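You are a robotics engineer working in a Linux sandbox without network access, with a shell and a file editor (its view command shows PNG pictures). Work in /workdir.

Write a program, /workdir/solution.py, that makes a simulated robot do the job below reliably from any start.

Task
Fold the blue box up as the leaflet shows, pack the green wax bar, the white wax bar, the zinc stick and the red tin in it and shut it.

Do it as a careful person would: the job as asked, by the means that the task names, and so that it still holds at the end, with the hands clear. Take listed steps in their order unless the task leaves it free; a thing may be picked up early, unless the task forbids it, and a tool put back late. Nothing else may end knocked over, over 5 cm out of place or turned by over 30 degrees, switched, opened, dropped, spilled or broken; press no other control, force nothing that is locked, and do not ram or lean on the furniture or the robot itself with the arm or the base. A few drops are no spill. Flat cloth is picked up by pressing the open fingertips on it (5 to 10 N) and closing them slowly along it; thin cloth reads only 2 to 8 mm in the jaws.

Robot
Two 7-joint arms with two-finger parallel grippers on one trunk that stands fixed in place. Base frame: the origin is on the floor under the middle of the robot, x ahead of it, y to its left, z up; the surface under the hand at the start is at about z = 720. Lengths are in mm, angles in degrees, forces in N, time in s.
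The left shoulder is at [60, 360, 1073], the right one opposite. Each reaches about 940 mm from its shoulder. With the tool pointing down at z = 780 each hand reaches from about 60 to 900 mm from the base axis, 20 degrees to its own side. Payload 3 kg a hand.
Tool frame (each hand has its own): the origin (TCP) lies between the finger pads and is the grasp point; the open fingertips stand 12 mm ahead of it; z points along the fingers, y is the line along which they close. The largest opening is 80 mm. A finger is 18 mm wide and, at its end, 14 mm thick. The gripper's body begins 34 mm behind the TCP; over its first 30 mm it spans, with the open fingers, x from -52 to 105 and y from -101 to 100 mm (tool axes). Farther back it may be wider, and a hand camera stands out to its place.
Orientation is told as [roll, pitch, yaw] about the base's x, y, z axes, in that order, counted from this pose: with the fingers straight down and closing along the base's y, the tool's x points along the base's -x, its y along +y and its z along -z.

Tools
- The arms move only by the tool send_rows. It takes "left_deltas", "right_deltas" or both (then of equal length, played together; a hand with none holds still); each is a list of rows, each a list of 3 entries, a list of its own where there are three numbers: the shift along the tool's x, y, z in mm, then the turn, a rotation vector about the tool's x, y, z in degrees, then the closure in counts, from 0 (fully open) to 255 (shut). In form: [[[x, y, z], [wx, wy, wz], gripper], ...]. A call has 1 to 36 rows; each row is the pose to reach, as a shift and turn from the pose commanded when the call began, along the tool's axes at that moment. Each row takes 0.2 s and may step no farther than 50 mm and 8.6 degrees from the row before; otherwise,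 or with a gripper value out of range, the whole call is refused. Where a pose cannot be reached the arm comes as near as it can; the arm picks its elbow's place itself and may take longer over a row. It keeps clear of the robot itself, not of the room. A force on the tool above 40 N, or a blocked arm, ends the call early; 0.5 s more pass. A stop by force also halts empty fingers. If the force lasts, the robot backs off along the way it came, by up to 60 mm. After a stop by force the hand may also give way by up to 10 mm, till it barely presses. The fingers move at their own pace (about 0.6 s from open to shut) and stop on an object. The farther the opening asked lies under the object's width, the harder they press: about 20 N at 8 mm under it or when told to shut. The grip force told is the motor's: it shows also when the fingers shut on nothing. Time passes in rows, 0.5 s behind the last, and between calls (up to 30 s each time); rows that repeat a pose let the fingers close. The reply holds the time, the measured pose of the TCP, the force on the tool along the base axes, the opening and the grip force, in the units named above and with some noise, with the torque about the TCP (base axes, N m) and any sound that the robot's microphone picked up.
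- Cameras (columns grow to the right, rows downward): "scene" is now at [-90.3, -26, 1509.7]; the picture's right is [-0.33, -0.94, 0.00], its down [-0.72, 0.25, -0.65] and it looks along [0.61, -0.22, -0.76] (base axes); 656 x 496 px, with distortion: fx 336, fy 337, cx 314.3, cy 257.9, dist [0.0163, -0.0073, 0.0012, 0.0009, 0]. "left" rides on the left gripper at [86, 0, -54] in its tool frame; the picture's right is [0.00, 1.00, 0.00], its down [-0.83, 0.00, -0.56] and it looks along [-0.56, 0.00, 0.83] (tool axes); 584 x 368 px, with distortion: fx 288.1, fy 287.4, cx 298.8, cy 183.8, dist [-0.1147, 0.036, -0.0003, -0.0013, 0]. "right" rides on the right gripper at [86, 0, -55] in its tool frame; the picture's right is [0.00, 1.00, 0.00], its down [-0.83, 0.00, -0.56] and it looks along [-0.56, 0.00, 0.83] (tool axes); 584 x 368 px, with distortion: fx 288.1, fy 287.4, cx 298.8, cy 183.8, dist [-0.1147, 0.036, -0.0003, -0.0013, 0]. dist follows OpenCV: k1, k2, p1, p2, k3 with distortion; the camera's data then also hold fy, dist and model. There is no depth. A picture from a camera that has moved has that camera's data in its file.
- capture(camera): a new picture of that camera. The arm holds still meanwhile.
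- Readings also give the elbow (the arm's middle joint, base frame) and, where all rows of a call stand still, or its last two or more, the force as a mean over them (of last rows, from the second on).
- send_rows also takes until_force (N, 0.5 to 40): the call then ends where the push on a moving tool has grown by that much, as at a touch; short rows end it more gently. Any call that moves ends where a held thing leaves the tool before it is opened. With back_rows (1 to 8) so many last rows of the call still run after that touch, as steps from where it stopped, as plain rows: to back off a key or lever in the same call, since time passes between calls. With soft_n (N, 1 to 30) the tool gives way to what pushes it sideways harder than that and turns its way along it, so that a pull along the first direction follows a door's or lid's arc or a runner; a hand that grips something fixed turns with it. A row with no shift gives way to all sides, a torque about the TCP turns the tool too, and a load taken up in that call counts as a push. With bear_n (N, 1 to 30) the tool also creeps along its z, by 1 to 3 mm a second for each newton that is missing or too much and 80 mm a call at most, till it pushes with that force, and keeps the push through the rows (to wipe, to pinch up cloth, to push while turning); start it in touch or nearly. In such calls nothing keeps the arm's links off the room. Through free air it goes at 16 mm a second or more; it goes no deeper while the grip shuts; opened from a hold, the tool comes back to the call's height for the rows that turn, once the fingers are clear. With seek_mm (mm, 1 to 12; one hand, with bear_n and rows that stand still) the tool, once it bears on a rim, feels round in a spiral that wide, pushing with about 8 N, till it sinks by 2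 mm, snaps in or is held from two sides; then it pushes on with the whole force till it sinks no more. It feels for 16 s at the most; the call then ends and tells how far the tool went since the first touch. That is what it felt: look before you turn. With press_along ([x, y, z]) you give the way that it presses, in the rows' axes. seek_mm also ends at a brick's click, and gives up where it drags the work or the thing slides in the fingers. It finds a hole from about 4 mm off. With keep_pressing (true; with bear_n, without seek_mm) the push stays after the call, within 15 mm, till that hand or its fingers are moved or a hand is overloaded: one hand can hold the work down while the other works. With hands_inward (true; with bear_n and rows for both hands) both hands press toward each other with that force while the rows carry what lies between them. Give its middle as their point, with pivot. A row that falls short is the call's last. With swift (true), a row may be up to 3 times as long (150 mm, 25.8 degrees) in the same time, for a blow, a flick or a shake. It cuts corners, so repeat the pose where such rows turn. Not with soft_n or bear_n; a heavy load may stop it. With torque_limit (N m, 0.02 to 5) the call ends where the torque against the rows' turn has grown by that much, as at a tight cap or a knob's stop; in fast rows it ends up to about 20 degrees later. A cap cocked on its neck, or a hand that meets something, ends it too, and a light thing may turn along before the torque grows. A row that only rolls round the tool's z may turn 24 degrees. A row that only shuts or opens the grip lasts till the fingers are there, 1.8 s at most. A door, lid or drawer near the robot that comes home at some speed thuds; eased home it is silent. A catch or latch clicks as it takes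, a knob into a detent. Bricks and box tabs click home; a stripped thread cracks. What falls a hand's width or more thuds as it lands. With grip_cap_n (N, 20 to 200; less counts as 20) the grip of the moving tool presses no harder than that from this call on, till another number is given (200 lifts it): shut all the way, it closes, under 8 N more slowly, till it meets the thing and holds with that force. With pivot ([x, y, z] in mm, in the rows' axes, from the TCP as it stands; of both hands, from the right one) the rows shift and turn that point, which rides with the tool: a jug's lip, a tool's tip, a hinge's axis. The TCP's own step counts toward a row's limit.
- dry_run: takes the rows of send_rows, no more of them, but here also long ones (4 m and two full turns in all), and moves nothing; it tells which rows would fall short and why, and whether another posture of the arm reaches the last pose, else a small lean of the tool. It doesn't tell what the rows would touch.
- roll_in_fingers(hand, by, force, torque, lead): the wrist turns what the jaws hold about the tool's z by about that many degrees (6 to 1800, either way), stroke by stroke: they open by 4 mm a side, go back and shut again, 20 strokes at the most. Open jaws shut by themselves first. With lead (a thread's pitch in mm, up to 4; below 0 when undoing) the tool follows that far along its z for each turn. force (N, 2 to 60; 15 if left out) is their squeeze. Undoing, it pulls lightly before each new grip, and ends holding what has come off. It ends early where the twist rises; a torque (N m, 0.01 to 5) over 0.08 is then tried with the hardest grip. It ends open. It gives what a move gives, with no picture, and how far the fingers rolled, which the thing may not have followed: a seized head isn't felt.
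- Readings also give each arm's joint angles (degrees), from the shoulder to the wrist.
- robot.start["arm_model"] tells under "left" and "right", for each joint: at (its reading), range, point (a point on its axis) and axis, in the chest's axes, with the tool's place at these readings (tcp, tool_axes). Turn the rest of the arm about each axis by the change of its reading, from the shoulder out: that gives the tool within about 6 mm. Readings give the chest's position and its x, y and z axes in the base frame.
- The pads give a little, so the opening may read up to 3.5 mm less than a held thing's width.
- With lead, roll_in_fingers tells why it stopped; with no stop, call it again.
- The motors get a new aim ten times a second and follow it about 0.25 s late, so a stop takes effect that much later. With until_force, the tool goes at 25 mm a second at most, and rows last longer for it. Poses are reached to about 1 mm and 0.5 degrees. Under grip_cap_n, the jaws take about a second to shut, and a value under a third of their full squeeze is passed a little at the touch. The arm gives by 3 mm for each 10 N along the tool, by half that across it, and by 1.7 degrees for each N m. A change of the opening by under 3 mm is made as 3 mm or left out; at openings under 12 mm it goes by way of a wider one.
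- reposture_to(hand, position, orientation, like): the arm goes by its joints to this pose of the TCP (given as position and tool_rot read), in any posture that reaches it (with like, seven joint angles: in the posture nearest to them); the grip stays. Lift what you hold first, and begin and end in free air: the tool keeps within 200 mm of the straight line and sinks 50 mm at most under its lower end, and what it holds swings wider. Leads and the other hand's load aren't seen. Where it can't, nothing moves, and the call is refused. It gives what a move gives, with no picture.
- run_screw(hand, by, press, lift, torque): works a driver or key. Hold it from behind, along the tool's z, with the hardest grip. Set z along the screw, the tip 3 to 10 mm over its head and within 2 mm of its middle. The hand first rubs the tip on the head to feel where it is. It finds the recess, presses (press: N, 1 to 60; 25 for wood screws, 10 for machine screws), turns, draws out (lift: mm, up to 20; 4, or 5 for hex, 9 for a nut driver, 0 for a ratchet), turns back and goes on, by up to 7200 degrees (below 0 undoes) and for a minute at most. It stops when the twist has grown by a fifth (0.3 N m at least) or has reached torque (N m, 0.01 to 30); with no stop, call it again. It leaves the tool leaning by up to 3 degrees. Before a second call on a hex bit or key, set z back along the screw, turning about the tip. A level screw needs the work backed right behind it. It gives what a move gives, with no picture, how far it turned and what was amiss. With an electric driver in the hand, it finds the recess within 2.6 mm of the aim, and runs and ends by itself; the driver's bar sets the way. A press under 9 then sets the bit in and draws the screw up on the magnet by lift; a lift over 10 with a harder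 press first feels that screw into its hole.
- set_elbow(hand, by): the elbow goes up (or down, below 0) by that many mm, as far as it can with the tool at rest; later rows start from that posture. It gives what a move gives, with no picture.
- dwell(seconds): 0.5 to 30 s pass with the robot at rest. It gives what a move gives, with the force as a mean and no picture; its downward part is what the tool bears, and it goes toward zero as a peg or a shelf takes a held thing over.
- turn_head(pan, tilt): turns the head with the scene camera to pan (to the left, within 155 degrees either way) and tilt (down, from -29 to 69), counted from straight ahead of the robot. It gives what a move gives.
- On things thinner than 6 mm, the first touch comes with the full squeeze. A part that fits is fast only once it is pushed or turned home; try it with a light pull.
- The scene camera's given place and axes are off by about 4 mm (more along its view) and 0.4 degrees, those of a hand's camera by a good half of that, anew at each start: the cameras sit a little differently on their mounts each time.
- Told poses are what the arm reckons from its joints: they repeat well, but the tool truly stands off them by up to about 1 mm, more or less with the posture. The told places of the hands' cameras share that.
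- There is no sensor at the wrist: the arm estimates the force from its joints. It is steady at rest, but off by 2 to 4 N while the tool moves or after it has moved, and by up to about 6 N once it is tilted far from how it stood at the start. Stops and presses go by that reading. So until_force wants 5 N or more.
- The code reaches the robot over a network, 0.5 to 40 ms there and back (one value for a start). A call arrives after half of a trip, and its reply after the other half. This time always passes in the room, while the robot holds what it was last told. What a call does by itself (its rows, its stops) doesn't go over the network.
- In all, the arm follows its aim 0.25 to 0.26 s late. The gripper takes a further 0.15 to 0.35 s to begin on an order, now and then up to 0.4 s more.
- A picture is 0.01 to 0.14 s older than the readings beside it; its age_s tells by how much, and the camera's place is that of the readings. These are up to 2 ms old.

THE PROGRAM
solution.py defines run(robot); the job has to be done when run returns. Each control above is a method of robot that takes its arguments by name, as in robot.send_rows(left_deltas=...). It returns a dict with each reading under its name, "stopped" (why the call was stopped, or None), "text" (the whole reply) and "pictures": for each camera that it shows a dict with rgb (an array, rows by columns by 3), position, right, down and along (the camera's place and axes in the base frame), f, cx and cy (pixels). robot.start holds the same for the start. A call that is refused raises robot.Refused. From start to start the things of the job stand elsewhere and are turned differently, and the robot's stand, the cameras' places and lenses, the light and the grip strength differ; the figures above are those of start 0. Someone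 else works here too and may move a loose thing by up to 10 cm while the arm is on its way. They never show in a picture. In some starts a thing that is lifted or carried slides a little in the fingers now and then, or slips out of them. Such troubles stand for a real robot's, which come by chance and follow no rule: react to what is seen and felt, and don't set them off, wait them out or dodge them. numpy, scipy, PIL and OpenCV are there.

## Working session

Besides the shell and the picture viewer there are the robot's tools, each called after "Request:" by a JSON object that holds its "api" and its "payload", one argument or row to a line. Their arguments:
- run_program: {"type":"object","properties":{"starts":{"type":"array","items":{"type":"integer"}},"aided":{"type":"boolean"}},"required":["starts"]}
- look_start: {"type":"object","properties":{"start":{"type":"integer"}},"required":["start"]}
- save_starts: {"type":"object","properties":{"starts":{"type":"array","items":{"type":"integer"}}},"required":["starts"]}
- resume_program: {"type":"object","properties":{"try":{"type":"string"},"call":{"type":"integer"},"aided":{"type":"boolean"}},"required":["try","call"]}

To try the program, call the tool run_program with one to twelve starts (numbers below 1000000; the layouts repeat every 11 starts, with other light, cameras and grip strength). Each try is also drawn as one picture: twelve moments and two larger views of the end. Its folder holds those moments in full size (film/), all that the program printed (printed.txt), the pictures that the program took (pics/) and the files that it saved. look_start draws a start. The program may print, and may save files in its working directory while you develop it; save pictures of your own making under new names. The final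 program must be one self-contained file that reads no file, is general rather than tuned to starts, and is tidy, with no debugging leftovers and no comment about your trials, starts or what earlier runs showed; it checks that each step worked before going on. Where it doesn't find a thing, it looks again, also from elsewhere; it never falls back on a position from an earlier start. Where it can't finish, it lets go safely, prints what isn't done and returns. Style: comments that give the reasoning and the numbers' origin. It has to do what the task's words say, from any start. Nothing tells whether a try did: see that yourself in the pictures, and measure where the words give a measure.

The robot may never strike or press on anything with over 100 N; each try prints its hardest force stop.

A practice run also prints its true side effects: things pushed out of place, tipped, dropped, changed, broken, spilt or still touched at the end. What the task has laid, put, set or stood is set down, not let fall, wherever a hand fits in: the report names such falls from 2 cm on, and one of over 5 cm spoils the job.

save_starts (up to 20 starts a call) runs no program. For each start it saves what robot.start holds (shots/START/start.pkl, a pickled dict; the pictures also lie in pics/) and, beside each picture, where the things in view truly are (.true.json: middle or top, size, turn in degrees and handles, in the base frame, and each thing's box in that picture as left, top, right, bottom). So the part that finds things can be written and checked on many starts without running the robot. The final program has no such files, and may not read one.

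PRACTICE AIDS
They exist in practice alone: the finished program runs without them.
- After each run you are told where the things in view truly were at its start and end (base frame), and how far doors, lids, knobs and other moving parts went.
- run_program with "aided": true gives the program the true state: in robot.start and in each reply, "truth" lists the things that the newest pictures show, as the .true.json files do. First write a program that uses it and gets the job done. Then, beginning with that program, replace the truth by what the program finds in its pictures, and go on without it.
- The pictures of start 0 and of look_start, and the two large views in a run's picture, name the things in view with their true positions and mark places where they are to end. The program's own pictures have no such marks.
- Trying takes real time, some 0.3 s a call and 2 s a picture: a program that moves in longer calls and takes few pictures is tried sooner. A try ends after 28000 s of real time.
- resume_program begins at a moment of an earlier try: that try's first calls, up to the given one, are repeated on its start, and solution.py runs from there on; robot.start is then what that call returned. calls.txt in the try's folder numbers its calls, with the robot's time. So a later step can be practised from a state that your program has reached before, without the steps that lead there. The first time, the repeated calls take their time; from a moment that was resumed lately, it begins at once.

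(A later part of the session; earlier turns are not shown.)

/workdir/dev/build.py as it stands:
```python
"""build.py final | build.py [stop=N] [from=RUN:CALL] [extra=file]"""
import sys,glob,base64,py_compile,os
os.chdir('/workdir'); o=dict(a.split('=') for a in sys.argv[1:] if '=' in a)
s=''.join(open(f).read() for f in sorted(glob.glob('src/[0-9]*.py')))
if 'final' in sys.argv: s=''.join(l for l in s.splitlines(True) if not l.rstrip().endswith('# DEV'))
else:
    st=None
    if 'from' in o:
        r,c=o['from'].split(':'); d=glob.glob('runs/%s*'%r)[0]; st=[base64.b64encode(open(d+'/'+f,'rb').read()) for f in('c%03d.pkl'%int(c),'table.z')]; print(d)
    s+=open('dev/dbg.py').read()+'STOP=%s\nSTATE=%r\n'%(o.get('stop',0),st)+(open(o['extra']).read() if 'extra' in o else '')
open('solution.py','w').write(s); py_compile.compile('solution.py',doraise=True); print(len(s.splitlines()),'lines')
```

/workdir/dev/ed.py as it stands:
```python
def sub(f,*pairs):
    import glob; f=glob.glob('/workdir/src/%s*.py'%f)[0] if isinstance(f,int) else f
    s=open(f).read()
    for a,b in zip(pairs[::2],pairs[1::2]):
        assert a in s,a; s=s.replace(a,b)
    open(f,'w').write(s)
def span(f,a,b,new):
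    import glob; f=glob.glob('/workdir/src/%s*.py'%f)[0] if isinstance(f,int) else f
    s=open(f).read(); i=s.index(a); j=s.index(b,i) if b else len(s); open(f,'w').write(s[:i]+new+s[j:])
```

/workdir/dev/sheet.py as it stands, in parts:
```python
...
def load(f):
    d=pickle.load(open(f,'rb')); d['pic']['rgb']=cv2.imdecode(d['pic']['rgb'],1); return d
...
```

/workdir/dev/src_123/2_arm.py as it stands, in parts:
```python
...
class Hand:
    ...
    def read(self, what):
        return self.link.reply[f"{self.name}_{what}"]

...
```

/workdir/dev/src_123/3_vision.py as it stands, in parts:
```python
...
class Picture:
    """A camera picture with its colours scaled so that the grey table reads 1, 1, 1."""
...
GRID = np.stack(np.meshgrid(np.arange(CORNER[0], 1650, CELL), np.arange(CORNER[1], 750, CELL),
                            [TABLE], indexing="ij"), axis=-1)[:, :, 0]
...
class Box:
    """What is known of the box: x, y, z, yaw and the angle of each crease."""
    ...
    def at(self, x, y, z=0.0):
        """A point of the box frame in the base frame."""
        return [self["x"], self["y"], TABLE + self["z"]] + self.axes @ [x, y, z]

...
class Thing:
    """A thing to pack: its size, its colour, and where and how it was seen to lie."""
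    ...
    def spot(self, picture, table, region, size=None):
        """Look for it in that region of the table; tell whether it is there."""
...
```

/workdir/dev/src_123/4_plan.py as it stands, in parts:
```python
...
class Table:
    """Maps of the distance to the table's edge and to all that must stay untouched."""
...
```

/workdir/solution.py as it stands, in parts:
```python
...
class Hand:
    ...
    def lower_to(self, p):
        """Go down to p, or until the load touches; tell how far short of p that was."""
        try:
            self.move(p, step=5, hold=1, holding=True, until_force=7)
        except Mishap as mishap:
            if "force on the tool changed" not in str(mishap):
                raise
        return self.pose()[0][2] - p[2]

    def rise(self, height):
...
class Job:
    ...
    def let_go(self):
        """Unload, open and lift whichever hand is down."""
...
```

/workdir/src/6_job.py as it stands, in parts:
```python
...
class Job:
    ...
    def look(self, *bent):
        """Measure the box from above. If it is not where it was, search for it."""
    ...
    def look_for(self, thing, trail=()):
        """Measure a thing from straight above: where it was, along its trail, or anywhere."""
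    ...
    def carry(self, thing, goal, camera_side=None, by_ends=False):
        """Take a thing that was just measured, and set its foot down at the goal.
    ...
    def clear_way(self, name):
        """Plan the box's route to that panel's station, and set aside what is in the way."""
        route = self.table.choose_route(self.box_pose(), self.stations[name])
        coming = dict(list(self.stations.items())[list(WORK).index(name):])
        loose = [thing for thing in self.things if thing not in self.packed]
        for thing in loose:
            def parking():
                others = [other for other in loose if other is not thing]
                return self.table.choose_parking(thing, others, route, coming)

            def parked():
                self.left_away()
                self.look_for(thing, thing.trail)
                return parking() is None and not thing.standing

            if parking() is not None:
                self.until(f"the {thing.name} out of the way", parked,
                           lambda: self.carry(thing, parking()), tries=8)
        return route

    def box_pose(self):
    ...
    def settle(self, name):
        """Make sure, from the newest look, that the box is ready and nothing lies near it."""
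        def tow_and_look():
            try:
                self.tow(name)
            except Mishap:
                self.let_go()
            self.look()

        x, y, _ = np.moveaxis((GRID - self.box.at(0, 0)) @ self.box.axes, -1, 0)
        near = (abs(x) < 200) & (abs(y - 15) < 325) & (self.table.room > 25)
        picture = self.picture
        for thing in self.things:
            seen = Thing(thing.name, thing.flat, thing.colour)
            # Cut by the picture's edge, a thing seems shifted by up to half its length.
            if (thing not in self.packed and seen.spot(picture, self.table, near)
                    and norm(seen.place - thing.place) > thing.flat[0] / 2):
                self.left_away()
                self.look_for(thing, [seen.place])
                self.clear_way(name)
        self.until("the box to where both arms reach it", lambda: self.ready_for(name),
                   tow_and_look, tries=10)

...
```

Request:
{"api": "resume_program", "payload": {
  "try": "123_start262",
  "call": 465,
  "aided": true
}}

```text
start 262: the program ran to its end; ended at 914 s after 1 calls; force stops 1, the hardest at 76 N; side effects: none; picture: runs/124_start262/film.png
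truly, at the start (base frame, mm): blue box middle [463.0, -449.0, 721.0], turned -60.0 degrees; green wax bar middle [517.0, -91.0, 732.0], turned -121.0 degrees; blue box inside top [465.0, -448.0, 723.0], turned -60.0 degrees; white wax bar middle [526.0, -208.0, 732.0], turned -75.0 degrees; zinc stick middle [601.0, -627.0, 733.0], turned 60.0 degrees; red tin middle [497.0, -765.0, 731.0], turned -70.0 degrees; blue box front wall middle [386.0, -493.0, 721.0], turned to -0.0 degrees (shut 90.0, open 0.0); blue box wall top middle [366.0, -505.0, 721.0], turned to -0.0 degrees (shut 90.0, open 0.0); blue box right front ear middle [441.0, -590.0, 721.0], turned to 0.0 degrees (shut 90.0, open 0.0); blue box inner wall middle [347.0, -516.0, 721.0], turned to -0.0 degrees (shut 90.0, open 0.0); blue box right side middle [519.0, -545.0, 721.0], turned to 0.0 degrees (shut 90.0, open 0.0); blue box left front ear middle [330.0, -398.0, 721.0], turned to -0.0 degrees (shut 90.0, open 0.0); blue box left side middle [407.0, -353.0, 721.0], turned to 0.0 degrees (shut 90.0, open 0.0); blue box back wall middle [540.0, -404.0, 721.0], turned to -0.0 degrees (shut 90.0, open 0.0); blue box right back ear middle [595.0, -500.0, 721.0], turned to 0.0 degrees (shut 90.0, open 0.0); leaflet middle [784.0, -52.0, 853.0], turned -98.0 degrees
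truly, at the end (base frame, mm): blue box middle [509.0, -254.0, 721.0], turned -165.0 degrees; green wax bar middle [376.0, 74.0, 732.0], turned -97.0 degrees; blue box inside top [509.0, -255.0, 723.0], turned -165.0 degrees; white wax bar middle [501.0, 101.0, 732.0], turned -48.0 degrees; zinc stick middle [601.0, 137.0, 733.0], turned 129.0 degrees; red tin middle [519.0, -34.0, 731.0], turned 9.0 degrees; blue box left side middle [597.0, -230.0, 741.0], turned to 89.9 degrees (shut 90.0, open 0.0); blue box left back ear middle [592.0, -298.0, 741.0], turned to 92.5 degrees (shut 90.0, open 0.0); blue box left lid wing middle [652.0, -396.0, 722.0], turned to 0.1 degrees (shut 90.0, open 0.0); blue box back wall middle [532.0, -339.0, 722.0], turned to 0.1 degrees (shut 90.0, open 0.0); blue box wall top middle [491.0, -190.0, 761.0], turned to 87.9 degrees (shut 90.0, open 0.0); blue box inner wall middle [492.0, -194.0, 742.0], turned to 91.1 degrees (shut 90.0, open 0.0); blue box front wall middle [490.0, -187.0, 741.0], turned to 89.2 degrees (shut 90.0, open 0.0); blue box lid middle [554.0, -420.0, 722.0], turned to -0.1 degrees (shut 90.0, open 0.0); leaflet middle [789.0, -56.0, 853.0], turned -97.0 degrees; blue box right back ear middle [458.0, -335.0, 741.0], turned to 92.0 degrees (shut 90.0, open 0.0)
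truly, parts that move: blue box front wall turns from 90 (shut) to 0 (open) degrees: -0 at the start, -0.1 to 91.4 on the way, 89.2 at the end; blue box wall top turns from 90 (shut) to 0 (open) degrees: -0 at the start, -0 to 98.4 on the way, 87.9 at the end; blue box right front ear turns from 90 (shut) to 0 (open) degrees: 0 at the start, -27.6 to 152.5 on the way, 89.5 at the end; blue box inner wall turns from 90 (shut) to 0 (open) degrees: -0 at the start, -0 to 108.1 on the way, 91.1 at the end; blue box right side turns from 90 (shut) to 0 (open) degrees: 0 at the start, 0 to 147.7 on the way, 89.2 at the end; blue box left front ear turns from 90 (shut) to 0 (open) degrees: -0 at the start, -37.5 to 150.7 on the way, 89.5 at the end; blue box left side turns from 90 (shut) to 0 (open) degrees: 0 at the start, 0 to 150.7 on the way, 89.9 at the end; blue box back wall turns from 90 (shut) to 0 (open) degrees: -0 at the start, -0.4 to 0.9 on the way, 0.1 at the end
time: 914.0
left_position: [200.4, 720.5, 1039.1]
left_tool_rot: [-0.2, -0.1, 40.1]
left_contact_force: [0.9, -2.0, -1.1]
left_torque: [0.19, -0.09, -0.04]
left_gripper_width: 80.0
left_gripper_force: 0.1
left_joint angles: [-65.8, -26.3, -2.9, 150.3, -1.4, 56.0, -27.5]
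left_elbow: [29.0, 300.9, 1393.1]
right_position: [666.7, -265.2, 858.4]
right_tool_rot: [3.7, 5.1, 113.1]
right_contact_force: [-1.9, 2.5, 3.3]
right_torque: [-0.28, -0.19, 0.06]
right_gripper_width: 74.9
right_gripper_force: 0.1
right_joint angles: [-7.6, 30.6, 18.6, 110.3, -21.8, 45.0, -88.1]
right_elbow: [289.1, -363.8, 1305.0]
chest position: [-0.1, 0.5, 1073.1]
chest axes: [[1.0, -0.0003, 0.0001], [0.0003, 1.0, -0.0006], [-0.0001, 0.0006, 1.0]]
head pan, tilt: [-32.1, 49.0]
stops so far: 1, the hardest at 76 N
stopped (right hand): the force on the tool passed its limit at 76 N (the readings are from after the stop); the commanded pose is now the measured one
```

```bash
cd /workdir; cp dev/final_123.py solution.py; ls runs/124_start262 runs/124_start262/film
```

```text
runs/124_start262:
calls.txt
film
film.png
pics
printed.txt
s.png
solution.py

runs/124_start262/film:
00_0s.png
01_39s.png
02_79s.png
03_127s.png
04_177s.png
05_250s.png
06_312s.png
07_431s.png
08_594s.png
09_735s.png
10_859s.png
11_914s.png
```

View /workdir/runs/124_start262/s.png

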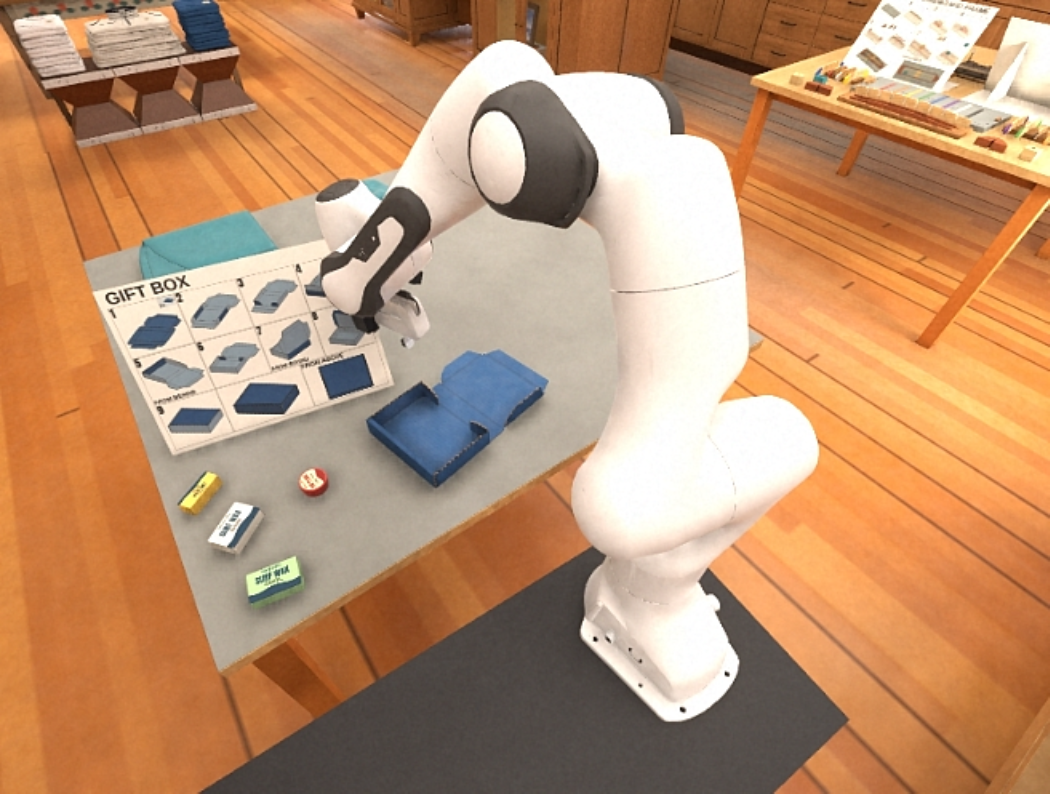

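```bash
cd /workdir; python3 - <<'E'
import glob,json
for f in sorted(glob.glob('/workdir/src/[1-4]*.py')): exec(open(f).read())
np.set_printoptions(precision=0,suppress=True,linewidth=200)
N=[("green wax bar", (75, 48, 24), "green"),("white wax bar", (75, 48, 24), "white"),("zinc stick", (70, 27, 26), "yellow"),("red tin", (48, 48, 22), "red")]
table=Table.__new__(Table); table.edge=np.full(GRID.shape[:2],100.); 
for n in (513,525):
    d=json.load(open('/workdir/runs/123_start262/pics/%d_right.json'%n)); d['rgb']=cv2.imread('/workdir/runs/123_start262/pics/%d_right.png'%n)[...,::-1]
    pic=Picture(d); box=Box(); box.state.update(x=509,y=-254,yaw=-165)
    x,y,_=np.moveaxis((GRID-box.at(0,0))@box.axes,-1,0)
    near=(abs(x)<200)&(abs(y-15)<325)&(GRID[...,0]>350)&((GRID[...,0]<650)|(GRID[...,1]<-280))
    for a in N:
        t=Thing(*a); print(n,a[0],t.spot(pic,table,near),'%.2f'%t.score,t.place)
E
python3 -c "
import cv2; cv2.imwrite('/tmp/a.png',cv2.resize(cv2.imread('/workdir/runs/123_start262/pics/513_right.png'),None,fx=1.4,fy=1.4))"
```

```text
513 green wax bar False 0.00 None
513 white wax bar False 0.25 None
513 zinc stick True 0.40 [618.  95. 720.]
513 red tin True 0.54 [516. -34. 720.]
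525 green wax bar False 0.00 None
525 white wax bar False 0.25 None
525 zinc stick True 0.41 [618.  95. 720.]
525 red tin True 0.54 [516. -34. 720.]
```

View /tmp/a.png

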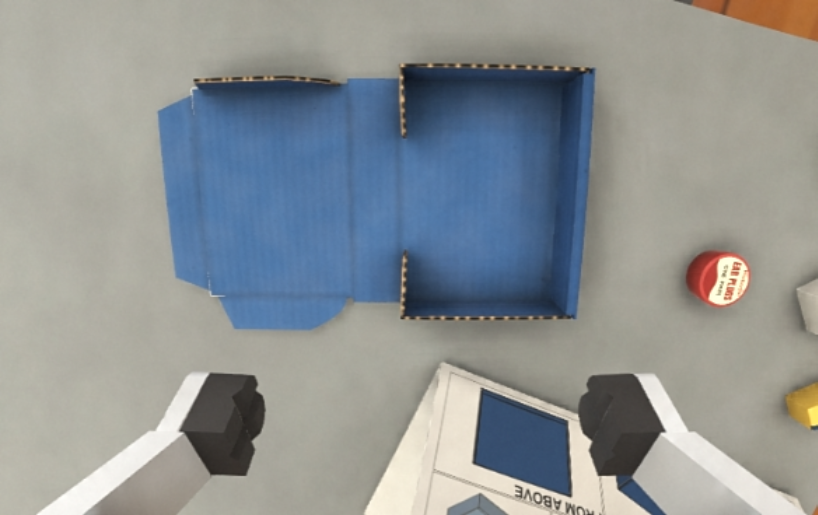

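```bash
cd /workdir; python3 - <<'E'
exec(open('dev/ed.py').read())
sub(6,"(abs(y - 15) < 325)","(abs(y - 35) < 305)",
'''                           lambda: self.carry(thing, parking()), tries=8)
''','''                           lambda: self.carry(thing, parking()), tries=8)
                self.look()  # a flight from there straight down to the box could graze the leaflet
''',
'''                self.look_for(thing, [seen.place])
''','''                self.look_for(thing, [seen.place])
                self.look()
''')
E
sed -n '/def clear_way/,/def fold(/p' src/6_job.py; sed -n '/def fit/,/^class Thing/p' src/3_vision.py; cat runs/123_start257/printed.txt;  cat runs/123_start263/printed.txt
```

```text
    def clear_way(self, name):
        """Plan the box's route to that panel's station, and set aside what is in the way."""
        route = self.table.choose_route(self.box_pose(), self.stations[name])
        coming = dict(list(self.stations.items())[list(WORK).index(name):])
        loose = [thing for thing in self.things if thing not in self.packed]
        for thing in loose:
            def parking():
                others = [other for other in loose if other is not thing]
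                return self.table.choose_parking(thing, others, route, coming)

            def parked():
                self.left_away()
                self.look_for(thing, thing.trail)
                return parking() is None and not thing.standing

            if parking() is not None:
                self.until(f"the {thing.name} out of the way", parked,
                           lambda: self.carry(thing, parking()), tries=8)
                self.look()  # a flight from there straight down to the box could graze the leaflet
        return route

    def box_pose(self):
        return np.array([self.box["x"], self.box["y"], self.box["yaw"]])

    def tow(self, name):
        """Slide the box toward a station, by a side wall or, while it is flat, by its slots."""
        hand, box = self.right, self.box
        route = self.clear_way(name)
        walls = [x * HALF_X for side, x in SIDES.items() if box[f"{side} side"] > 70]
        flat, middle, ey = not walls, box.at(0, 0), box.axes[:, 1]
        spot = box.at(0, -62, CARD) if flat else box.at(walls[0], 0, 44)  # above what is packed
        swings = route[:, 2] - box["yaw"]
        swings += flat * np.clip(swings, -3, 3)  # the fingers' play in the slots
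        frames = [(np.array([x, y, TABLE]), rot(Z, swing))
                  for (x, y, _), swing in zip(route, swings)]

        def stretch(side):
            """How far the wrist can follow the route, and how easily."""
            twists = np.abs([hand.twist(origin + turn @ (spot - middle), upright(turn @ side))
                             for origin, turn in frames])
            return np.cumprod(twists < 135).sum(), -twists.max()

        side = max(ey, -ey, key=stretch)
        frames = frames[:stretch(side)[0]]
        if flat:
            # Trailing fingertips slide, and leading ones dig in; but the wrist needs room.
            origin, turn = frames[-1]
            forward = (origin + turn @ (spot - middle) - spot) @ ey < -2 * abs(swings[-1])
            lean = -22 if forward and norm(box.at(0, -145)[:2] - SHOULDER["right"]) > 370 else 22
            hand.hold_down(spot, side, lean * side @ ey, 76, 11, height=170)
        else:
            hand.fly(spot, upright(side), 30, height=170)
            hand.move(spot + 25 * Z)
            hand.lower_to(spot)
            hand.move(None, None, 0, hold=5, grip_cap_n=20)
        way = [(origin + turn @ (hand.p - middle), turn @ hand.R) for origin, turn in frames]
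        try:
            hand.path(way, step=12, turn=4, hold=1, until_force=26)
        finally:
            reached = np.argmin([norm(p - hand.pose()[0]) for p, _ in way])
            box.state.update(zip(("x", "y", "yaw"), route[reached]))
        note(hand, "towed")  # DEV
        hand.set_jaw(max(hand.jaw, 30))
        hand.rise(130)

    def ready_for(self, name):
        """Whether the box lies nearly as well for the work on that panel as at its station."""
        pose, station = self.box_pose(), self.stations[name]
        return (norm((pose - station)[:2]) < 20 and abs(wrap(pose[2] - station[2])) < 7
                and self.table.lack(pose, name) < self.table.lack(station, name) + 12)

    def settle(self, name):
        """Make sure, from the newest look, that the box is ready and nothing lies near it."""
        def tow_and_look():
            try:
                self.tow(name)
            except Mishap:
                self.let_go()
            self.look()

        x, y, _ = np.moveaxis((GRID - self.box.at(0, 0)) @ self.box.axes, -1, 0)
        near = (abs(x) < 200) & (abs(y - 35) < 305) & (self.table.room > 25)
        picture = self.picture
        for thing in self.things:
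            seen = Thing(thing.name, thing.flat, thing.colour)
            # Cut by the picture's edge, a thing seems shifted by up to half its length.
            if (thing not in self.packed and seen.spot(picture, self.table, near)
                    and norm(seen.place - thing.place) > thing.flat[0] / 2):
                self.left_away()
                self.look_for(thing, [seen.place])
                self.look()
                self.clear_way(name)
        self.until("the box to where both arms reach it", lambda: self.ready_for(name),
                   tow_and_look, tries=10)

    # ------------------------------------------------------------ the leaflet's steps

    def fold(self, name, along, final, enough, hold):
    def fit(self, picture, bent):
        """Fit pose and angles, and tell whether that came off; bent creases may be anywhere."""
        unsure = np.any([self.scan(picture, name) for name in bent], axis=0)
        self.refine(picture, ["x", "y", "yaw"], (8, 8, 6, 4, 3, 2, 2), ~unsure)
        for name in bent:
            self.scan(picture, name)
        # Panels that stand inside the outline show too little to be followed all the time.
        loose = [name for name in PANELS if name in bent or abs(self[name]) > 10
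                 and not name.endswith(("ear", "top", "inner wall"))]
        self.refine(picture, ["x", "y", "yaw", *loose], (2, 1.5, 1, 1))
        return self.agreement(picture) > 0.62  # the shut lid's print hides a quarter

    def agreement(self, picture):
        """The share of the expected edges that show within 2 pixels."""
        drawn = local_range(np.uint8(self.render(picture) > 0.5), 2)
        seen = local_range(np.uint8(picture.blue > 0.5), 5)
        return (drawn & seen).sum() / max(drawn.sum(), 200)


# ---------------------------------------------------------------- the four things

class Thing:
        def fitted(turn, banded):
            pose = np.array([*self.place[:2], self.yaw + turn])
            for spread in (8, 3):
                grows = spread * np.array([-1, -0.6, -0.2, 0.2, 0.6, 1])
                rims = np.array([self.rim(0, grow) for grow in grows])
                if banded:
                    wave = self.size[1] * (0.04 * cos(500 * rims[..., 0] / self.size[0]) - 0.27)
                    rims[..., 1] = np.maximum(rims[..., 1], wave - grows[:, None])
                found = minimize(lambda pose: np.sign(grows) @ mean(top, rims, pose), pose,
                                 method="Nelder-Mead", options={
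                                     "initial_simplex": pose + spread / 2 * np.eye(4, 3),
                                     "xatol": 0.1, "fatol": 1})
                pose = found.x
            # A small face also fits the end of a larger one, so it has to fit better.
            misfit = found.fun + 0.01 * self.size[2] - 0.5 * banded * mean(navy, band, pose)
            return misfit, pose, self.size

        fits = [fitted(turn, not self.round) for turn in (0, 180)]
        if self.upset:
            near = norm(GRID - self.place) < 40
            fits += [fitted(0, False) for axes in ([0, 1, 2], [0, 2, 1], [1, 2, 0])
                     if self.spot(picture, table, near, self.flat[axes])]
        self.fits = " ".join("%.2f" % -fit[0] for fit in fits)  # DEV
        _, (x, y, self.yaw), self.size = min(fits, key=lambda fit: fit[0])
        self.place = np.array([x, y, TABLE])


The box is folded, packed and shut.
Getting the white wax bar packed: stopped in row 14 (right hand): the held thing left the tool; the commanded pose is now the measured one
The box is folded, packed and shut.
```

```bash
cd /workdir; python3 - <<'E'
exec(open('dev/ed.py').read())
sub(6,'''            except Mishap:
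                self.let_go()
            self.look()
''','''            except Mishap as mishap:
                print(f"Sliding the box: {mishap}")
                self.let_go()
            self.look()
''')
E
python3 dev/build.py final; awk 'length>100' solution.py; grep -c DEV solution.py; cp solution.py dev/final_125.py; cp -r src dev/src_125
```

```text
1759 lines
0
```

Request:
{"api": "run_program", "payload": {
  "starts": [264,265,266,267,268,269,270,271,272,273,274],
  "aided": false
}}

```text
start 264: the program ran to its end; ended at 1436 s after 751 calls; force stops 0; side effects: none; picture: runs/125_start264/film.png
truly, at the start (base frame, mm): blue box middle [682.0, -387.0, 721.0], turned 61.0 degrees; green wax bar middle [535.0, -81.0, 732.0], turned 129.0 degrees; blue box inside top [680.0, -387.0, 723.0], turned 61.0 degrees; white wax bar middle [445.0, -22.0, 732.0], turned 76.0 degrees; zinc stick middle [495.0, -570.0, 733.0], turned -40.0 degrees; red tin middle [574.0, -564.0, 731.0], turned 84.0 degrees; blue box left lid wing middle [480.0, -393.0, 721.0], turned to 0.0 degrees (shut 90.0, open 0.0); blue box left back ear middle [551.0, -443.0, 721.0], turned to 0.0 degrees (shut 90.0, open 0.0); blue box left side middle [628.0, -485.0, 721.0], turned to 0.0 degrees (shut 90.0, open 0.0); blue box lid middle [530.0, -305.0, 721.0], turned to 0.0 degrees (shut 90.0, open 0.0); blue box back wall middle [604.0, -345.0, 721.0], turned to -0.0 degrees (shut 90.0, open 0.0); blue box right lid wing middle [577.0, -215.0, 721.0], turned to 0.0 degrees (shut 90.0, open 0.0); blue box lid flap middle [461.0, -267.0, 721.0], turned to 0.0 degrees (shut 90.0, open 0.0); blue box left front ear middle [708.0, -528.0, 721.0],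 turned to 0.0 degrees (shut 90.0, open 0.0); blue box right back ear middle [657.0, -248.0, 721.0], turned to 0.0 degrees (shut 90.0, open 0.0)
truly, at the end (base frame, mm): blue box middle [547.0, -210.0, 721.0], turned -163.0 degrees; green wax bar middle [594.0, -184.0, 735.0], turned 107.0 degrees; blue box inside top [548.0, -211.0, 723.0], turned -163.0 degrees; white wax bar middle [494.0, -215.0, 735.0], turned 108.0 degrees; blue box lid middle [550.0, -216.0, 759.0], turned to 93.7 degrees (shut 90.0, open 0.0); blue box left back ear middle [633.0, -251.0, 741.0], turned to 91.8 degrees (shut 90.0, open 0.0); blue box back wall middle [569.0, -277.0, 741.0], turned to 87.1 degrees (shut 90.0, open 0.0); blue box left lid wing middle [631.0, -188.0, 745.0], turned to 94.7 degrees (shut 90.0, open 0.0); blue box left side middle [635.0, -182.0, 741.0], turned to 89.6 degrees (shut 90.0, open 0.0); blue box wall top middle [528.0, -147.0, 761.0], turned to 88.7 degrees (shut 90.0, open 0.0); blue box right back ear middle [501.0, -293.0, 741.0], turned to 91.5 degrees (shut 90.0, open 0.0); blue box lid flap middle [530.0, -155.0, 743.0], turned to 85.7 degrees (shut 90.0, open 0.0); blue box inner wall middle [529.0, -150.0, 742.0], turned to 90.2 degrees (shut 90.0, open 0.0); blue box left front ear middle [592.0, -127.0, 741.0], turned to 89.5 degrees (shut 90.0, open 0.0); blue box right lid wing middle [466.0, -240.0, 745.0], turned to 89.9 degrees (shut 90.0, open 0.0); blue box front wall middle [527.0, -144.0, 741.0], turned to 89.2 degrees (shut 90.0, open 0.0)
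truly, parts that move: blue box left lid wing turns from 90 (shut) to 0 (open) degrees: 0 at the start, 0 to 159.5 on the way, 94.7 at the end; blue box left back ear turns from 90 (shut) to 0 (open) degrees: 0 at the start, -44.3 to 156.3 on the way, 91.8 at the end; blue box left side turns from 90 (shut) to 0 (open) degrees: 0 at the start, 0 to 152.3 on the way, 89.6 at the end; blue box lid turns from 90 (shut) to 0 (open) degrees: 0 at the start, -0.1 to 93.7 on the way, 93.7 at the end; blue box back wall turns from 90 (shut) to 0 (open) degrees: -0 at the start, -0.5 to 90.8 on the way, 87.1 at the end; blue box right lid wing turns from 90 (shut) to 0 (open) degrees: 0 at the start, 0 to 160.2 on the way, 89.9 at the end; blue box lid flap turns from 90 (shut) to 0 (open) degrees: 0 at the start, 0 to 109.5 on the way, 85.7 at the end; blue box left front ear turns from 90 (shut) to 0 (open) degrees: 0 at the start, -43.7 to 150.7 on the way, 89.5 at the end
The box is folded, packed and shut.

start 265: the program ran to its end; ended at 1340 s after 698 calls; force stops 0; side effects: none; picture: runs/125_start265/film.png
truly, at the start (base frame, mm): blue box middle [540.0, -422.0, 721.0], turned -114.0 degrees; green wax bar middle [469.0, -183.0, 732.0], turned 96.0 degrees; blue box inside top [541.0, -422.0, 723.0], turned -114.0 degrees; white wax bar middle [499.0, -59.0, 732.0], turned -29.0 degrees; zinc stick middle [477.0, -639.0, 733.0], turned 130.0 degrees; red tin middle [586.0, -694.0, 731.0], turned -2.0 degrees; blue box right front ear middle [412.0, -486.0, 721.0], turned to 0.0 degrees (shut 90.0, open 0.0); blue box right side middle [494.0, -523.0, 721.0], turned to 0.0 degrees (shut 90.0, open 0.0); blue box front wall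 middle [458.0, -386.0, 721.0], turned to -0.0 degrees (shut 90.0, open 0.0); blue box wall top middle [438.0, -376.0, 721.0], turned to -0.0 degrees (shut 90.0, open 0.0); blue box inner wall middle [417.0, -367.0, 721.0], turned to 0.0 degrees (shut 90.0, open 0.0); blue box right back ear middle [575.0, -559.0, 721.0], turned to 0.0 degrees (shut 90.0, open 0.0); blue box back wall middle [621.0, -458.0, 721.0], turned to -0.0 degrees (shut 90.0, open 0.0); leaflet middle [766.0, -4.0, 853.0], turned -91.0 degrees; blue box left front ear middle [503.0, -284.0, 721.0], turned to 0.0 degrees (shut 90.0, open 0.0); blue box left side middle [585.0, -320.0, 721.0], turned to 0.0 degrees (shut 90.0, open 0.0)
truly, at the end (base frame, mm): blue box middle [519.0, -236.0, 721.0], turned -173.0 degrees; green wax bar middle [570.0, -218.0, 735.0], turned 97.0 degrees; blue box inside top [519.0, -237.0, 723.0], turned -173.0 degrees; white wax bar middle [467.0, -231.0, 735.0], turned -83.0 degrees; blue box lid middle [519.0, -243.0, 760.0], turned to 93.7 degrees (shut 90.0, open 0.0); blue box left back ear middle [595.0, -293.0, 741.0], turned to 89.3 degrees (shut 90.0, open 0.0); blue box back wall middle [527.0, -305.0, 741.0], turned to 86.8 degrees (shut 90.0, open 0.0); blue box left lid wing middle [605.0, -230.0, 745.0], turned to 94.3 degrees (shut 90.0, open 0.0); blue box left side middle [609.0, -225.0, 741.0], turned to 90.0 degrees (shut 90.0, open 0.0); blue box wall top middle [511.0, -170.0, 761.0], turned to 88.8 degrees (shut 90.0, open 0.0); blue box lid flap middle [512.0, -178.0, 744.0], turned to 85.6 degrees (shut 90.0, open 0.0); blue box inner wall middle [511.0, -174.0, 742.0], turned to 90.2 degrees (shut 90.0, open 0.0); blue box left front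 ear middle [578.0, -162.0, 741.0], turned to 89.5 degrees (shut 90.0, open 0.0); blue box right lid wing middle [433.0, -251.0, 745.0], turned to 89.7 degrees (shut 90.0, open 0.0); blue box front wall middle [510.0, -167.0, 741.0], turned to 89.2 degrees (shut 90.0, open 0.0); blue box right side middle [428.0, -247.0, 741.0], turned to 89.6 degrees (shut 90.0, open 0.0)
truly, parts that move: blue box right front ear turns from 90 (shut) to 0 (open) degrees: 0 at the start, -29 to 149.2 on the way, 89.5 at the end; blue box right side turns from 90 (shut) to 0 (open) degrees: 0 at the start, 0 to 148.5 on the way, 89.6 at the end; blue box front wall turns from 90 (shut) to 0 (open) degrees: -0 at the start, -0.1 to 91.4 on the way, 89.2 at the end; blue box wall top turns from 90 (shut) to 0 (open) degrees: -0 at the start, -0 to 98.5 on the way, 88.8 at the end; blue box inner wall turns from 90 (shut) to 0 (open) degrees: 0 at the start, -0.5 to 107.4 on the way, 90.2 at the end; blue box right back ear turns from 90 (shut) to 0 (open) degrees: 0 at the start, -29.7 to 155.8 on the way, 89.3 at the end; blue box back wall turns from 90 (shut) to 0 (open) degrees: -0 at the start, -0.5 to 90.8 on the way, 86.8 at the end; blue box left front ear turns from 90 (shut) to 0 (open) degrees: 0 at the start, -57 to 150.3 on the way, 89.5 at the end
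The box is folded, packed and shut.

start 266: the program ran to its end; ended at 1295 s after 679 calls; force stops 0; side effects: none; picture: runs/125_start266/film.png
truly, at the start (base frame, mm): blue box middle [616.0, -222.0, 721.0], turned -62.0 degrees; green wax bar middle [422.0, -23.0, 732.0], turned 138.0 degrees; blue box inside top [617.0, -222.0, 723.0], turned -62.0 degrees; white wax bar middle [563.0, -27.0, 732.0], turned 36.0 degrees; zinc stick middle [600.0, -482.0, 733.0], turned -62.0 degrees; red tin middle [665.0, -444.0, 731.0], turned 94.0 degrees; blue box left side middle [564.0, -124.0, 721.0], turned to 0.0 degrees (shut 90.0, open 0.0); blue box left back ear middle [641.0, -83.0, 721.0], turned to 0.0 degrees (shut 90.0, open 0.0); blue box left front ear middle [484.0, -167.0, 721.0], turned to 0.0 degrees (shut 90.0, open 0.0); blue box inner wall middle [497.0, -285.0, 721.0], turned to 0.0 degrees (shut 90.0, open 0.0); blue box wall top middle [517.0, -275.0, 721.0], turned to -0.0 degrees (shut 90.0, open 0.0); blue box right front ear middle [588.0, -363.0, 721.0], turned to 0.0 degrees (shut 90.0, open 0.0); blue box left lid wing middle [722.0, -51.0, 721.0], turned to 0.0 degrees (shut 90.0, open 0.0); blue box front wall middle [537.0, -264.0, 721.0], turned to -0.0 degrees (shut 90.0, open 0.0); blue box back wall middle [694.0, -181.0, 721.0], turned to -0.0 degrees (shut 90.0, open 0.0); blue box right side middle [668.0, -321.0, 721.0], turned to 0.0 degrees (shut 90.0, open 0.0)
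truly, at the end (base frame, mm): blue box middle [536.0, -202.0, 721.0], turned -165.0 degrees; green wax bar middle [584.0, -180.0, 735.0], turned 105.0 degrees; blue box inside top [536.0, -204.0, 723.0], turned -165.0 degrees; white wax bar middle [482.0, -205.0, 735.0], turned 105.0 degrees; red tin middle [532.0, -192.0, 734.0], turned 118.0 degrees; blue box lid middle [537.0, -209.0, 760.0], turned to 93.4 degrees (shut 90.0, open 0.0); blue box left back ear middle [620.0, -248.0, 741.0], turned to 89.3 degrees (shut 90.0, open 0.0); blue box back wall middle [554.0, -270.0, 741.0], turned to 86.7 degrees (shut 90.0, open 0.0); blue box left lid wing middle [620.0, -184.0, 746.0], turned to 94.1 degrees (shut 90.0, open 0.0); blue box left side middle [624.0, -178.0, 741.0], turned to 90.0 degrees (shut 90.0, open 0.0); blue box wall top middle [518.0, -139.0, 761.0], turned to 88.7 degrees (shut 90.0, open 0.0); blue box right back ear middle [486.0, -284.0, 741.0], turned to 89.2 degrees (shut 90.0, open 0.0); blue box lid flap middle [520.0, -147.0, 745.0], turned to 85.8 degrees (shut 90.0, open 0.0); blue box inner wall middle [519.0, -142.0, 742.0], turned to 90.2 degrees (shut 90.0, open 0.0); blue box left front ear middle [583.0, -121.0, 741.0], turned to 89.5 degrees (shut 90.0, open 0.0); blue box right lid wing middle [452.0, -230.0, 746.0], turned to 87.5 degrees (shut 90.0, open 0.0)
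truly, parts that move: blue box left side turns from 90 (shut) to 0 (open) degrees: 0 at the start, 0 to 151.9 on the way, 90 at the end; blue box left back ear turns from 90 (shut) to 0 (open) degrees: 0 at the start, -42.7 to 156.4 on the way, 89.3 at the end; blue box left front ear turns from 90 (shut) to 0 (open) degrees: 0 at the start, -42.2 to 150.2 on the way, 89.5 at the end; blue box inner wall turns from 90 (shut) to 0 (open) degrees: 0 at the start, -0.3 to 108.8 on the way, 90.2 at the end; blue box wall top turns from 90 (shut) to 0 (open) degrees: -0 at the start, -0 to 98.5 on the way, 88.7 at the end; blue box right front ear turns from 90 (shut) to 0 (open) degrees: 0 at the start, -16.3 to 149.5 on the way, 89.5 at the end; blue box left lid wing turns from 90 (shut) to 0 (open) degrees: 0 at the start, 0 to 159.1 on the way, 94.1 at the end; blue box front wall turns from 90 (shut) to 0 (open) degrees: -0 at the start, -0.1 to 91.6 on the way, 89.2 at the end
The box is folded, packed and shut.

start 267: the program ran to its end; ended at 1552 s after 811 calls; force stops 0; side effects: none; picture: runs/125_start267/film.png
truly, at the start (base frame, mm): blue box middle [572.0, -365.0, 721.0], turned -85.0 degrees; green wax bar middle [458.0, -117.0, 732.0], turned 63.0 degrees; blue box inside top [574.0, -365.0, 723.0], turned -85.0 degrees; white wax bar middle [601.0, -67.0, 732.0], turned 10.0 degrees; zinc stick middle [697.0, -638.0, 733.0], turned 127.0 degrees; red tin middle [679.0, -547.0, 731.0], turned -15.0 degrees; blue box left side middle [563.0, -254.0, 721.0], turned to 0.0 degrees (shut 90.0, open 0.0); blue box left back ear middle [651.0, -247.0, 721.0], turned to 0.0 degrees (shut 90.0, open 0.0); leaflet middle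 [765.0, 62.0, 853.0], turned -80.0 degrees; blue box left front ear middle [473.0, -262.0, 721.0], turned to 0.0 degrees (shut 90.0, open 0.0); blue box left lid wing middle [738.0, -249.0, 721.0], turned to 0.0 degrees (shut 90.0, open 0.0); blue box back wall middle [661.0, -357.0, 721.0], turned to -0.0 degrees (shut 90.0, open 0.0); blue box front wall middle [484.0, -372.0, 721.0], turned to -0.0 degrees (shut 90.0, open 0.0); blue box wall top middle [461.0, -374.0, 721.0], turned to -0.0 degrees (shut 90.0, open 0.0); blue box lid middle [744.0, -350.0, 721.0], turned to 0.0 degrees (shut 90.0, open 0.0); blue box inner wall middle [439.0, -376.0, 721.0], turned to 0.0 degrees (shut 90.0, open 0.0)
truly, at the end (base frame, mm): blue box middle [533.0, -201.0, 721.0], turned -170.0 degrees; green wax bar middle [581.0, -182.0, 735.0], turned 100.0 degrees; blue box inside top [533.0, -203.0, 723.0], turned -170.0 degrees; white wax bar middle [479.0, -201.0, 735.0], turned -80.0 degrees; red tin middle [530.0, -191.0, 734.0], turned 17.0 degrees; blue box lid middle [534.0, -208.0, 760.0], turned to 93.9 degrees (shut 90.0, open 0.0); blue box left back ear middle [612.0, -255.0, 741.0], turned to 89.3 degrees (shut 90.0, open 0.0); blue box back wall middle [545.0, -271.0, 741.0], turned to 86.8 degrees (shut 90.0, open 0.0); blue box left lid wing middle [618.0, -191.0, 745.0], turned to 95.1 degrees (shut 90.0, open 0.0); blue box left side middle [623.0, -186.0, 741.0], turned to 90.3 degrees (shut 90.0, open 0.0); blue box wall top middle [522.0, -136.0, 761.0], turned to 86.9 degrees (shut 90.0, open 0.0); blue box right back ear middle [476.0, -278.0, 741.0], turned to 89.4 degrees (shut 90.0, open 0.0); blue box lid flap middle [523.0, -145.0, 744.0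], turned to 85.4 degrees (shut 90.0, open 0.0); blue box inner wall middle [522.0, -140.0, 742.0], turned to 92.0 degrees (shut 90.0, open 0.0); blue box left front ear middle [588.0, -125.0, 741.0], turned to 89.5 degrees (shut 90.0, open 0.0); blue box right lid wing middle [448.0, -221.0, 745.0], turned to 89.7 degrees (shut 90.0, open 0.0)
truly, parts that move: blue box left side turns from 90 (shut) to 0 (open) degrees: 0 at the start, 0 to 154.2 on the way, 90.3 at the end; blue box left back ear turns from 90 (shut) to 0 (open) degrees: 0 at the start, -50.7 to 156.3 on the way, 89.3 at the end; blue box left front ear turns from 90 (shut) to 0 (open) degrees: 0 at the start, -50.2 to 151.5 on the way, 89.5 at the end; blue box left lid wing turns from 90 (shut) to 0 (open) degrees: 0 at the start, 0 to 160.4 on the way, 95.1 at the end; blue box back wall turns from 90 (shut) to 0 (open) degrees: -0 at the start, -0.5 to 90.8 on the way, 86.8 at the end; blue box front wall turns from 90 (shut) to 0 (open) degrees: -0 at the start, -0.1 to 91.6 on the way, 89.2 at the end; blue box wall top turns from 90 (shut) to 0 (open) degrees: -0 at the start, -0 to 98.7 on the way, 86.9 at the end; blue box lid turns from 90 (shut) to 0 (open) degrees: 0 at the start, -0.1 to 93.9 on the way, 93.9 at the end
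Getting the zinc stick out of the way: stopped in row 7 (right hand): the held thing left the tool; the commanded pose is now the measured one
Sliding the box: stopped in row 15 (right hand): the force on the tool changed by as much as was asked; the commanded pose now lies on the row's line, as far along as the tool got
Getting the green wax bar packed: stopped in row 13 (right hand): the held thing left the tool; the commanded pose is now the measured one
Getting the green wax bar packed: the fingers met something beside the green wax bar
The box is folded, packed and shut.

start 268: the program ran to its end; ended at 1389 s after 718 calls; force stops 0; side effects: none; picture: runs/125_start268/film.png
truly, at the start (base frame, mm): blue box middle [501.0, -463.0, 721.0], turned -111.0 degrees; green wax bar middle [592.0, -187.0, 732.0], turned 119.0 degrees; blue box inside top [503.0, -464.0, 723.0], turned -111.0 degrees; white wax bar middle [540.0, -80.0, 732.0], turned 147.0 degrees; zinc stick middle [641.0, -709.0, 733.0], turned -55.0 degrees; red tin middle [435.0, -691.0, 731.0], turned 151.0 degrees; blue box front wall middle [418.0, -432.0, 721.0], turned to -0.0 degrees (shut 90.0, open 0.0); leaflet middle [826.0, -149.0, 853.0], turned -87.0 degrees; blue box wall top middle [397.0, -424.0, 721.0], turned to -0.0 degrees (shut 90.0, open 0.0); blue box right side middle [461.0, -567.0, 721.0], turned to 0.0 degrees (shut 90.0, open 0.0); blue box right front ear middle [378.0, -535.0, 721.0], turned to 0.0 degrees (shut 90.0, open 0.0); blue box inner wall middle [376.0, -416.0, 721.0], turned to 0.0 degrees (shut 90.0, open 0.0); blue box back wall middle [584.0, -495.0, 721.0], turned to -0.0 degrees (shut 90.0, open 0.0); blue box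 left side middle [541.0, -359.0, 721.0], turned to 0.0 degrees (shut 90.0, open 0.0); blue box right back ear middle [544.0, -598.0, 721.0], turned to 0.0 degrees (shut 90.0, open 0.0); blue box left front ear middle [456.0, -328.0, 721.0], turned to 0.0 degrees (shut 90.0, open 0.0)
truly, at the end (base frame, mm): green wax bar middle [594.0, -171.0, 735.0], turned 97.0 degrees; blue box inside top [543.0, -188.0, 723.0], turned -175.0 degrees; white wax bar middle [490.0, -178.0, 735.0], turned 95.0 degrees; blue box lid middle [543.0, -194.0, 760.0], turned to 93.4 degrees (shut 90.0, open 0.0); blue box left back ear middle [617.0, -246.0, 741.0], turned to 89.2 degrees (shut 90.0, open 0.0); blue box back wall middle [549.0, -257.0, 741.0], turned to 86.8 degrees (shut 90.0, open 0.0); blue box left lid wing middle [629.0, -183.0, 746.0], turned to 93.0 degrees (shut 90.0, open 0.0); blue box left side middle [634.0, -178.0, 741.0], turned to 89.7 degrees (shut 90.0, open 0.0); blue box wall top middle [536.0, -121.0, 761.0], turned to 87.0 degrees (shut 90.0, open 0.0); blue box lid flap middle [537.0, -129.0, 745.0], turned to 85.8 degrees (shut 90.0, open 0.0); blue box inner wall middle [537.0, -125.0, 742.0], turned to 91.9 degrees (shut 90.0, open 0.0); blue box right lid wing middle [456.0, -199.0, 746.0], turned to 89.9 degrees (shut 90.0, open 0.0); blue box front wall middle [536.0, -118.0, 741.0], turned to 89.2 degrees (shut 90.0, open 0.0); blue box right side middle [451.0, -195.0, 741.0], turned to 89.0 degrees (shut 90.0, open 0.0); leaflet middle [826.0, -149.0, 853.0], turned -87.0 degrees
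truly, parts that move: blue box front wall turns from 90 (shut) to 0 (open) degrees: -0 at the start, -0.1 to 90.8 on the way, 89.2 at the end; blue box wall top turns from 90 (shut) to 0 (open) degrees: -0 at the start, -0 to 98.4 on the way, 87 at the end; blue box right side turns from 90 (shut) to 0 (open) degrees: 0 at the start, 0 to 146.6 on the way, 89 at the end; blue box right front ear turns from 90 (shut) to 0 (open) degrees: 0 at the start, -24.6 to 149.8 on the way, 89.5 at the end; blue box inner wall turns from 90 (shut) to 0 (open) degrees: 0 at the start, -0.1 to 109.5 on the way, 91.9 at the end; blue box back wall turns from 90 (shut) to 0 (open) degrees: -0 at the start, -0.5 to 90.8 on the way, 86.8 at the end; blue box left side turns from 90 (shut) to 0 (open) degrees: 0 at the start, 0 to 152.4 on the way, 89.7 at the end; blue box right back ear turns from 90 (shut) to 0 (open) degrees: 0 at the start, -25.1 to 156.8 on the way, 89.3 at the end
Sliding the box: stopped in row 12 (right hand): the force on the tool changed by as much as was asked; the commanded pose now lies on the row's line, as far along as the tool got
The box is folded, packed and shut.

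start 269: the program ran to its end; ended at 1231 s after 644 calls; force stops 0; side effects: none; picture: runs/125_start269/film.png
truly, at the start (base frame, mm): blue box middle [623.0, -259.0, 721.0], turned -90.0 degrees; green wax bar middle [567.0, 66.0, 732.0], turned 90.0 degrees; blue box inside top [624.0, -259.0, 723.0], turned -90.0 degrees; white wax bar middle [502.0, -65.0, 732.0], turned 173.0 degrees; zinc stick middle [599.0, -562.0, 733.0], turned -116.0 degrees; red tin middle [683.0, -492.0, 731.0], turned -135.0 degrees; leaflet middle [710.0, 154.0, 853.0], turned -79.0 degrees; blue box left front ear middle [533.0, -148.0, 721.0], turned to 0.0 degrees (shut 90.0, open 0.0); blue box left side middle [623.0, -148.0, 721.0], turned to 0.0 degrees (shut 90.0, open 0.0); blue box left back ear middle [711.0, -148.0, 721.0], turned to 0.0 degrees (shut 90.0, open 0.0); blue box right front ear middle [533.0, -370.0, 721.0], turned to 0.0 degrees (shut 90.0, open 0.0); blue box front wall middle [534.0, -259.0, 721.0], turned to -0.0 degrees (shut 90.0, open 0.0); blue box wall top middle [511.0, -259.0, 721.0], turned to -0.0 degrees (shut 90.0, open 0.0); blue box left lid wing middle [797.0, -158.0, 721.0], turned to 0.0 degrees (shut 90.0, open 0.0); blue box inner wall middle [489.0, -259.0, 721.0], turned to 0.0 degrees (shut 90.0, open 0.0); blue box back wall middle [711.0, -259.0, 721.0], turned to -0.0 degrees (shut 90.0, open 0.0)
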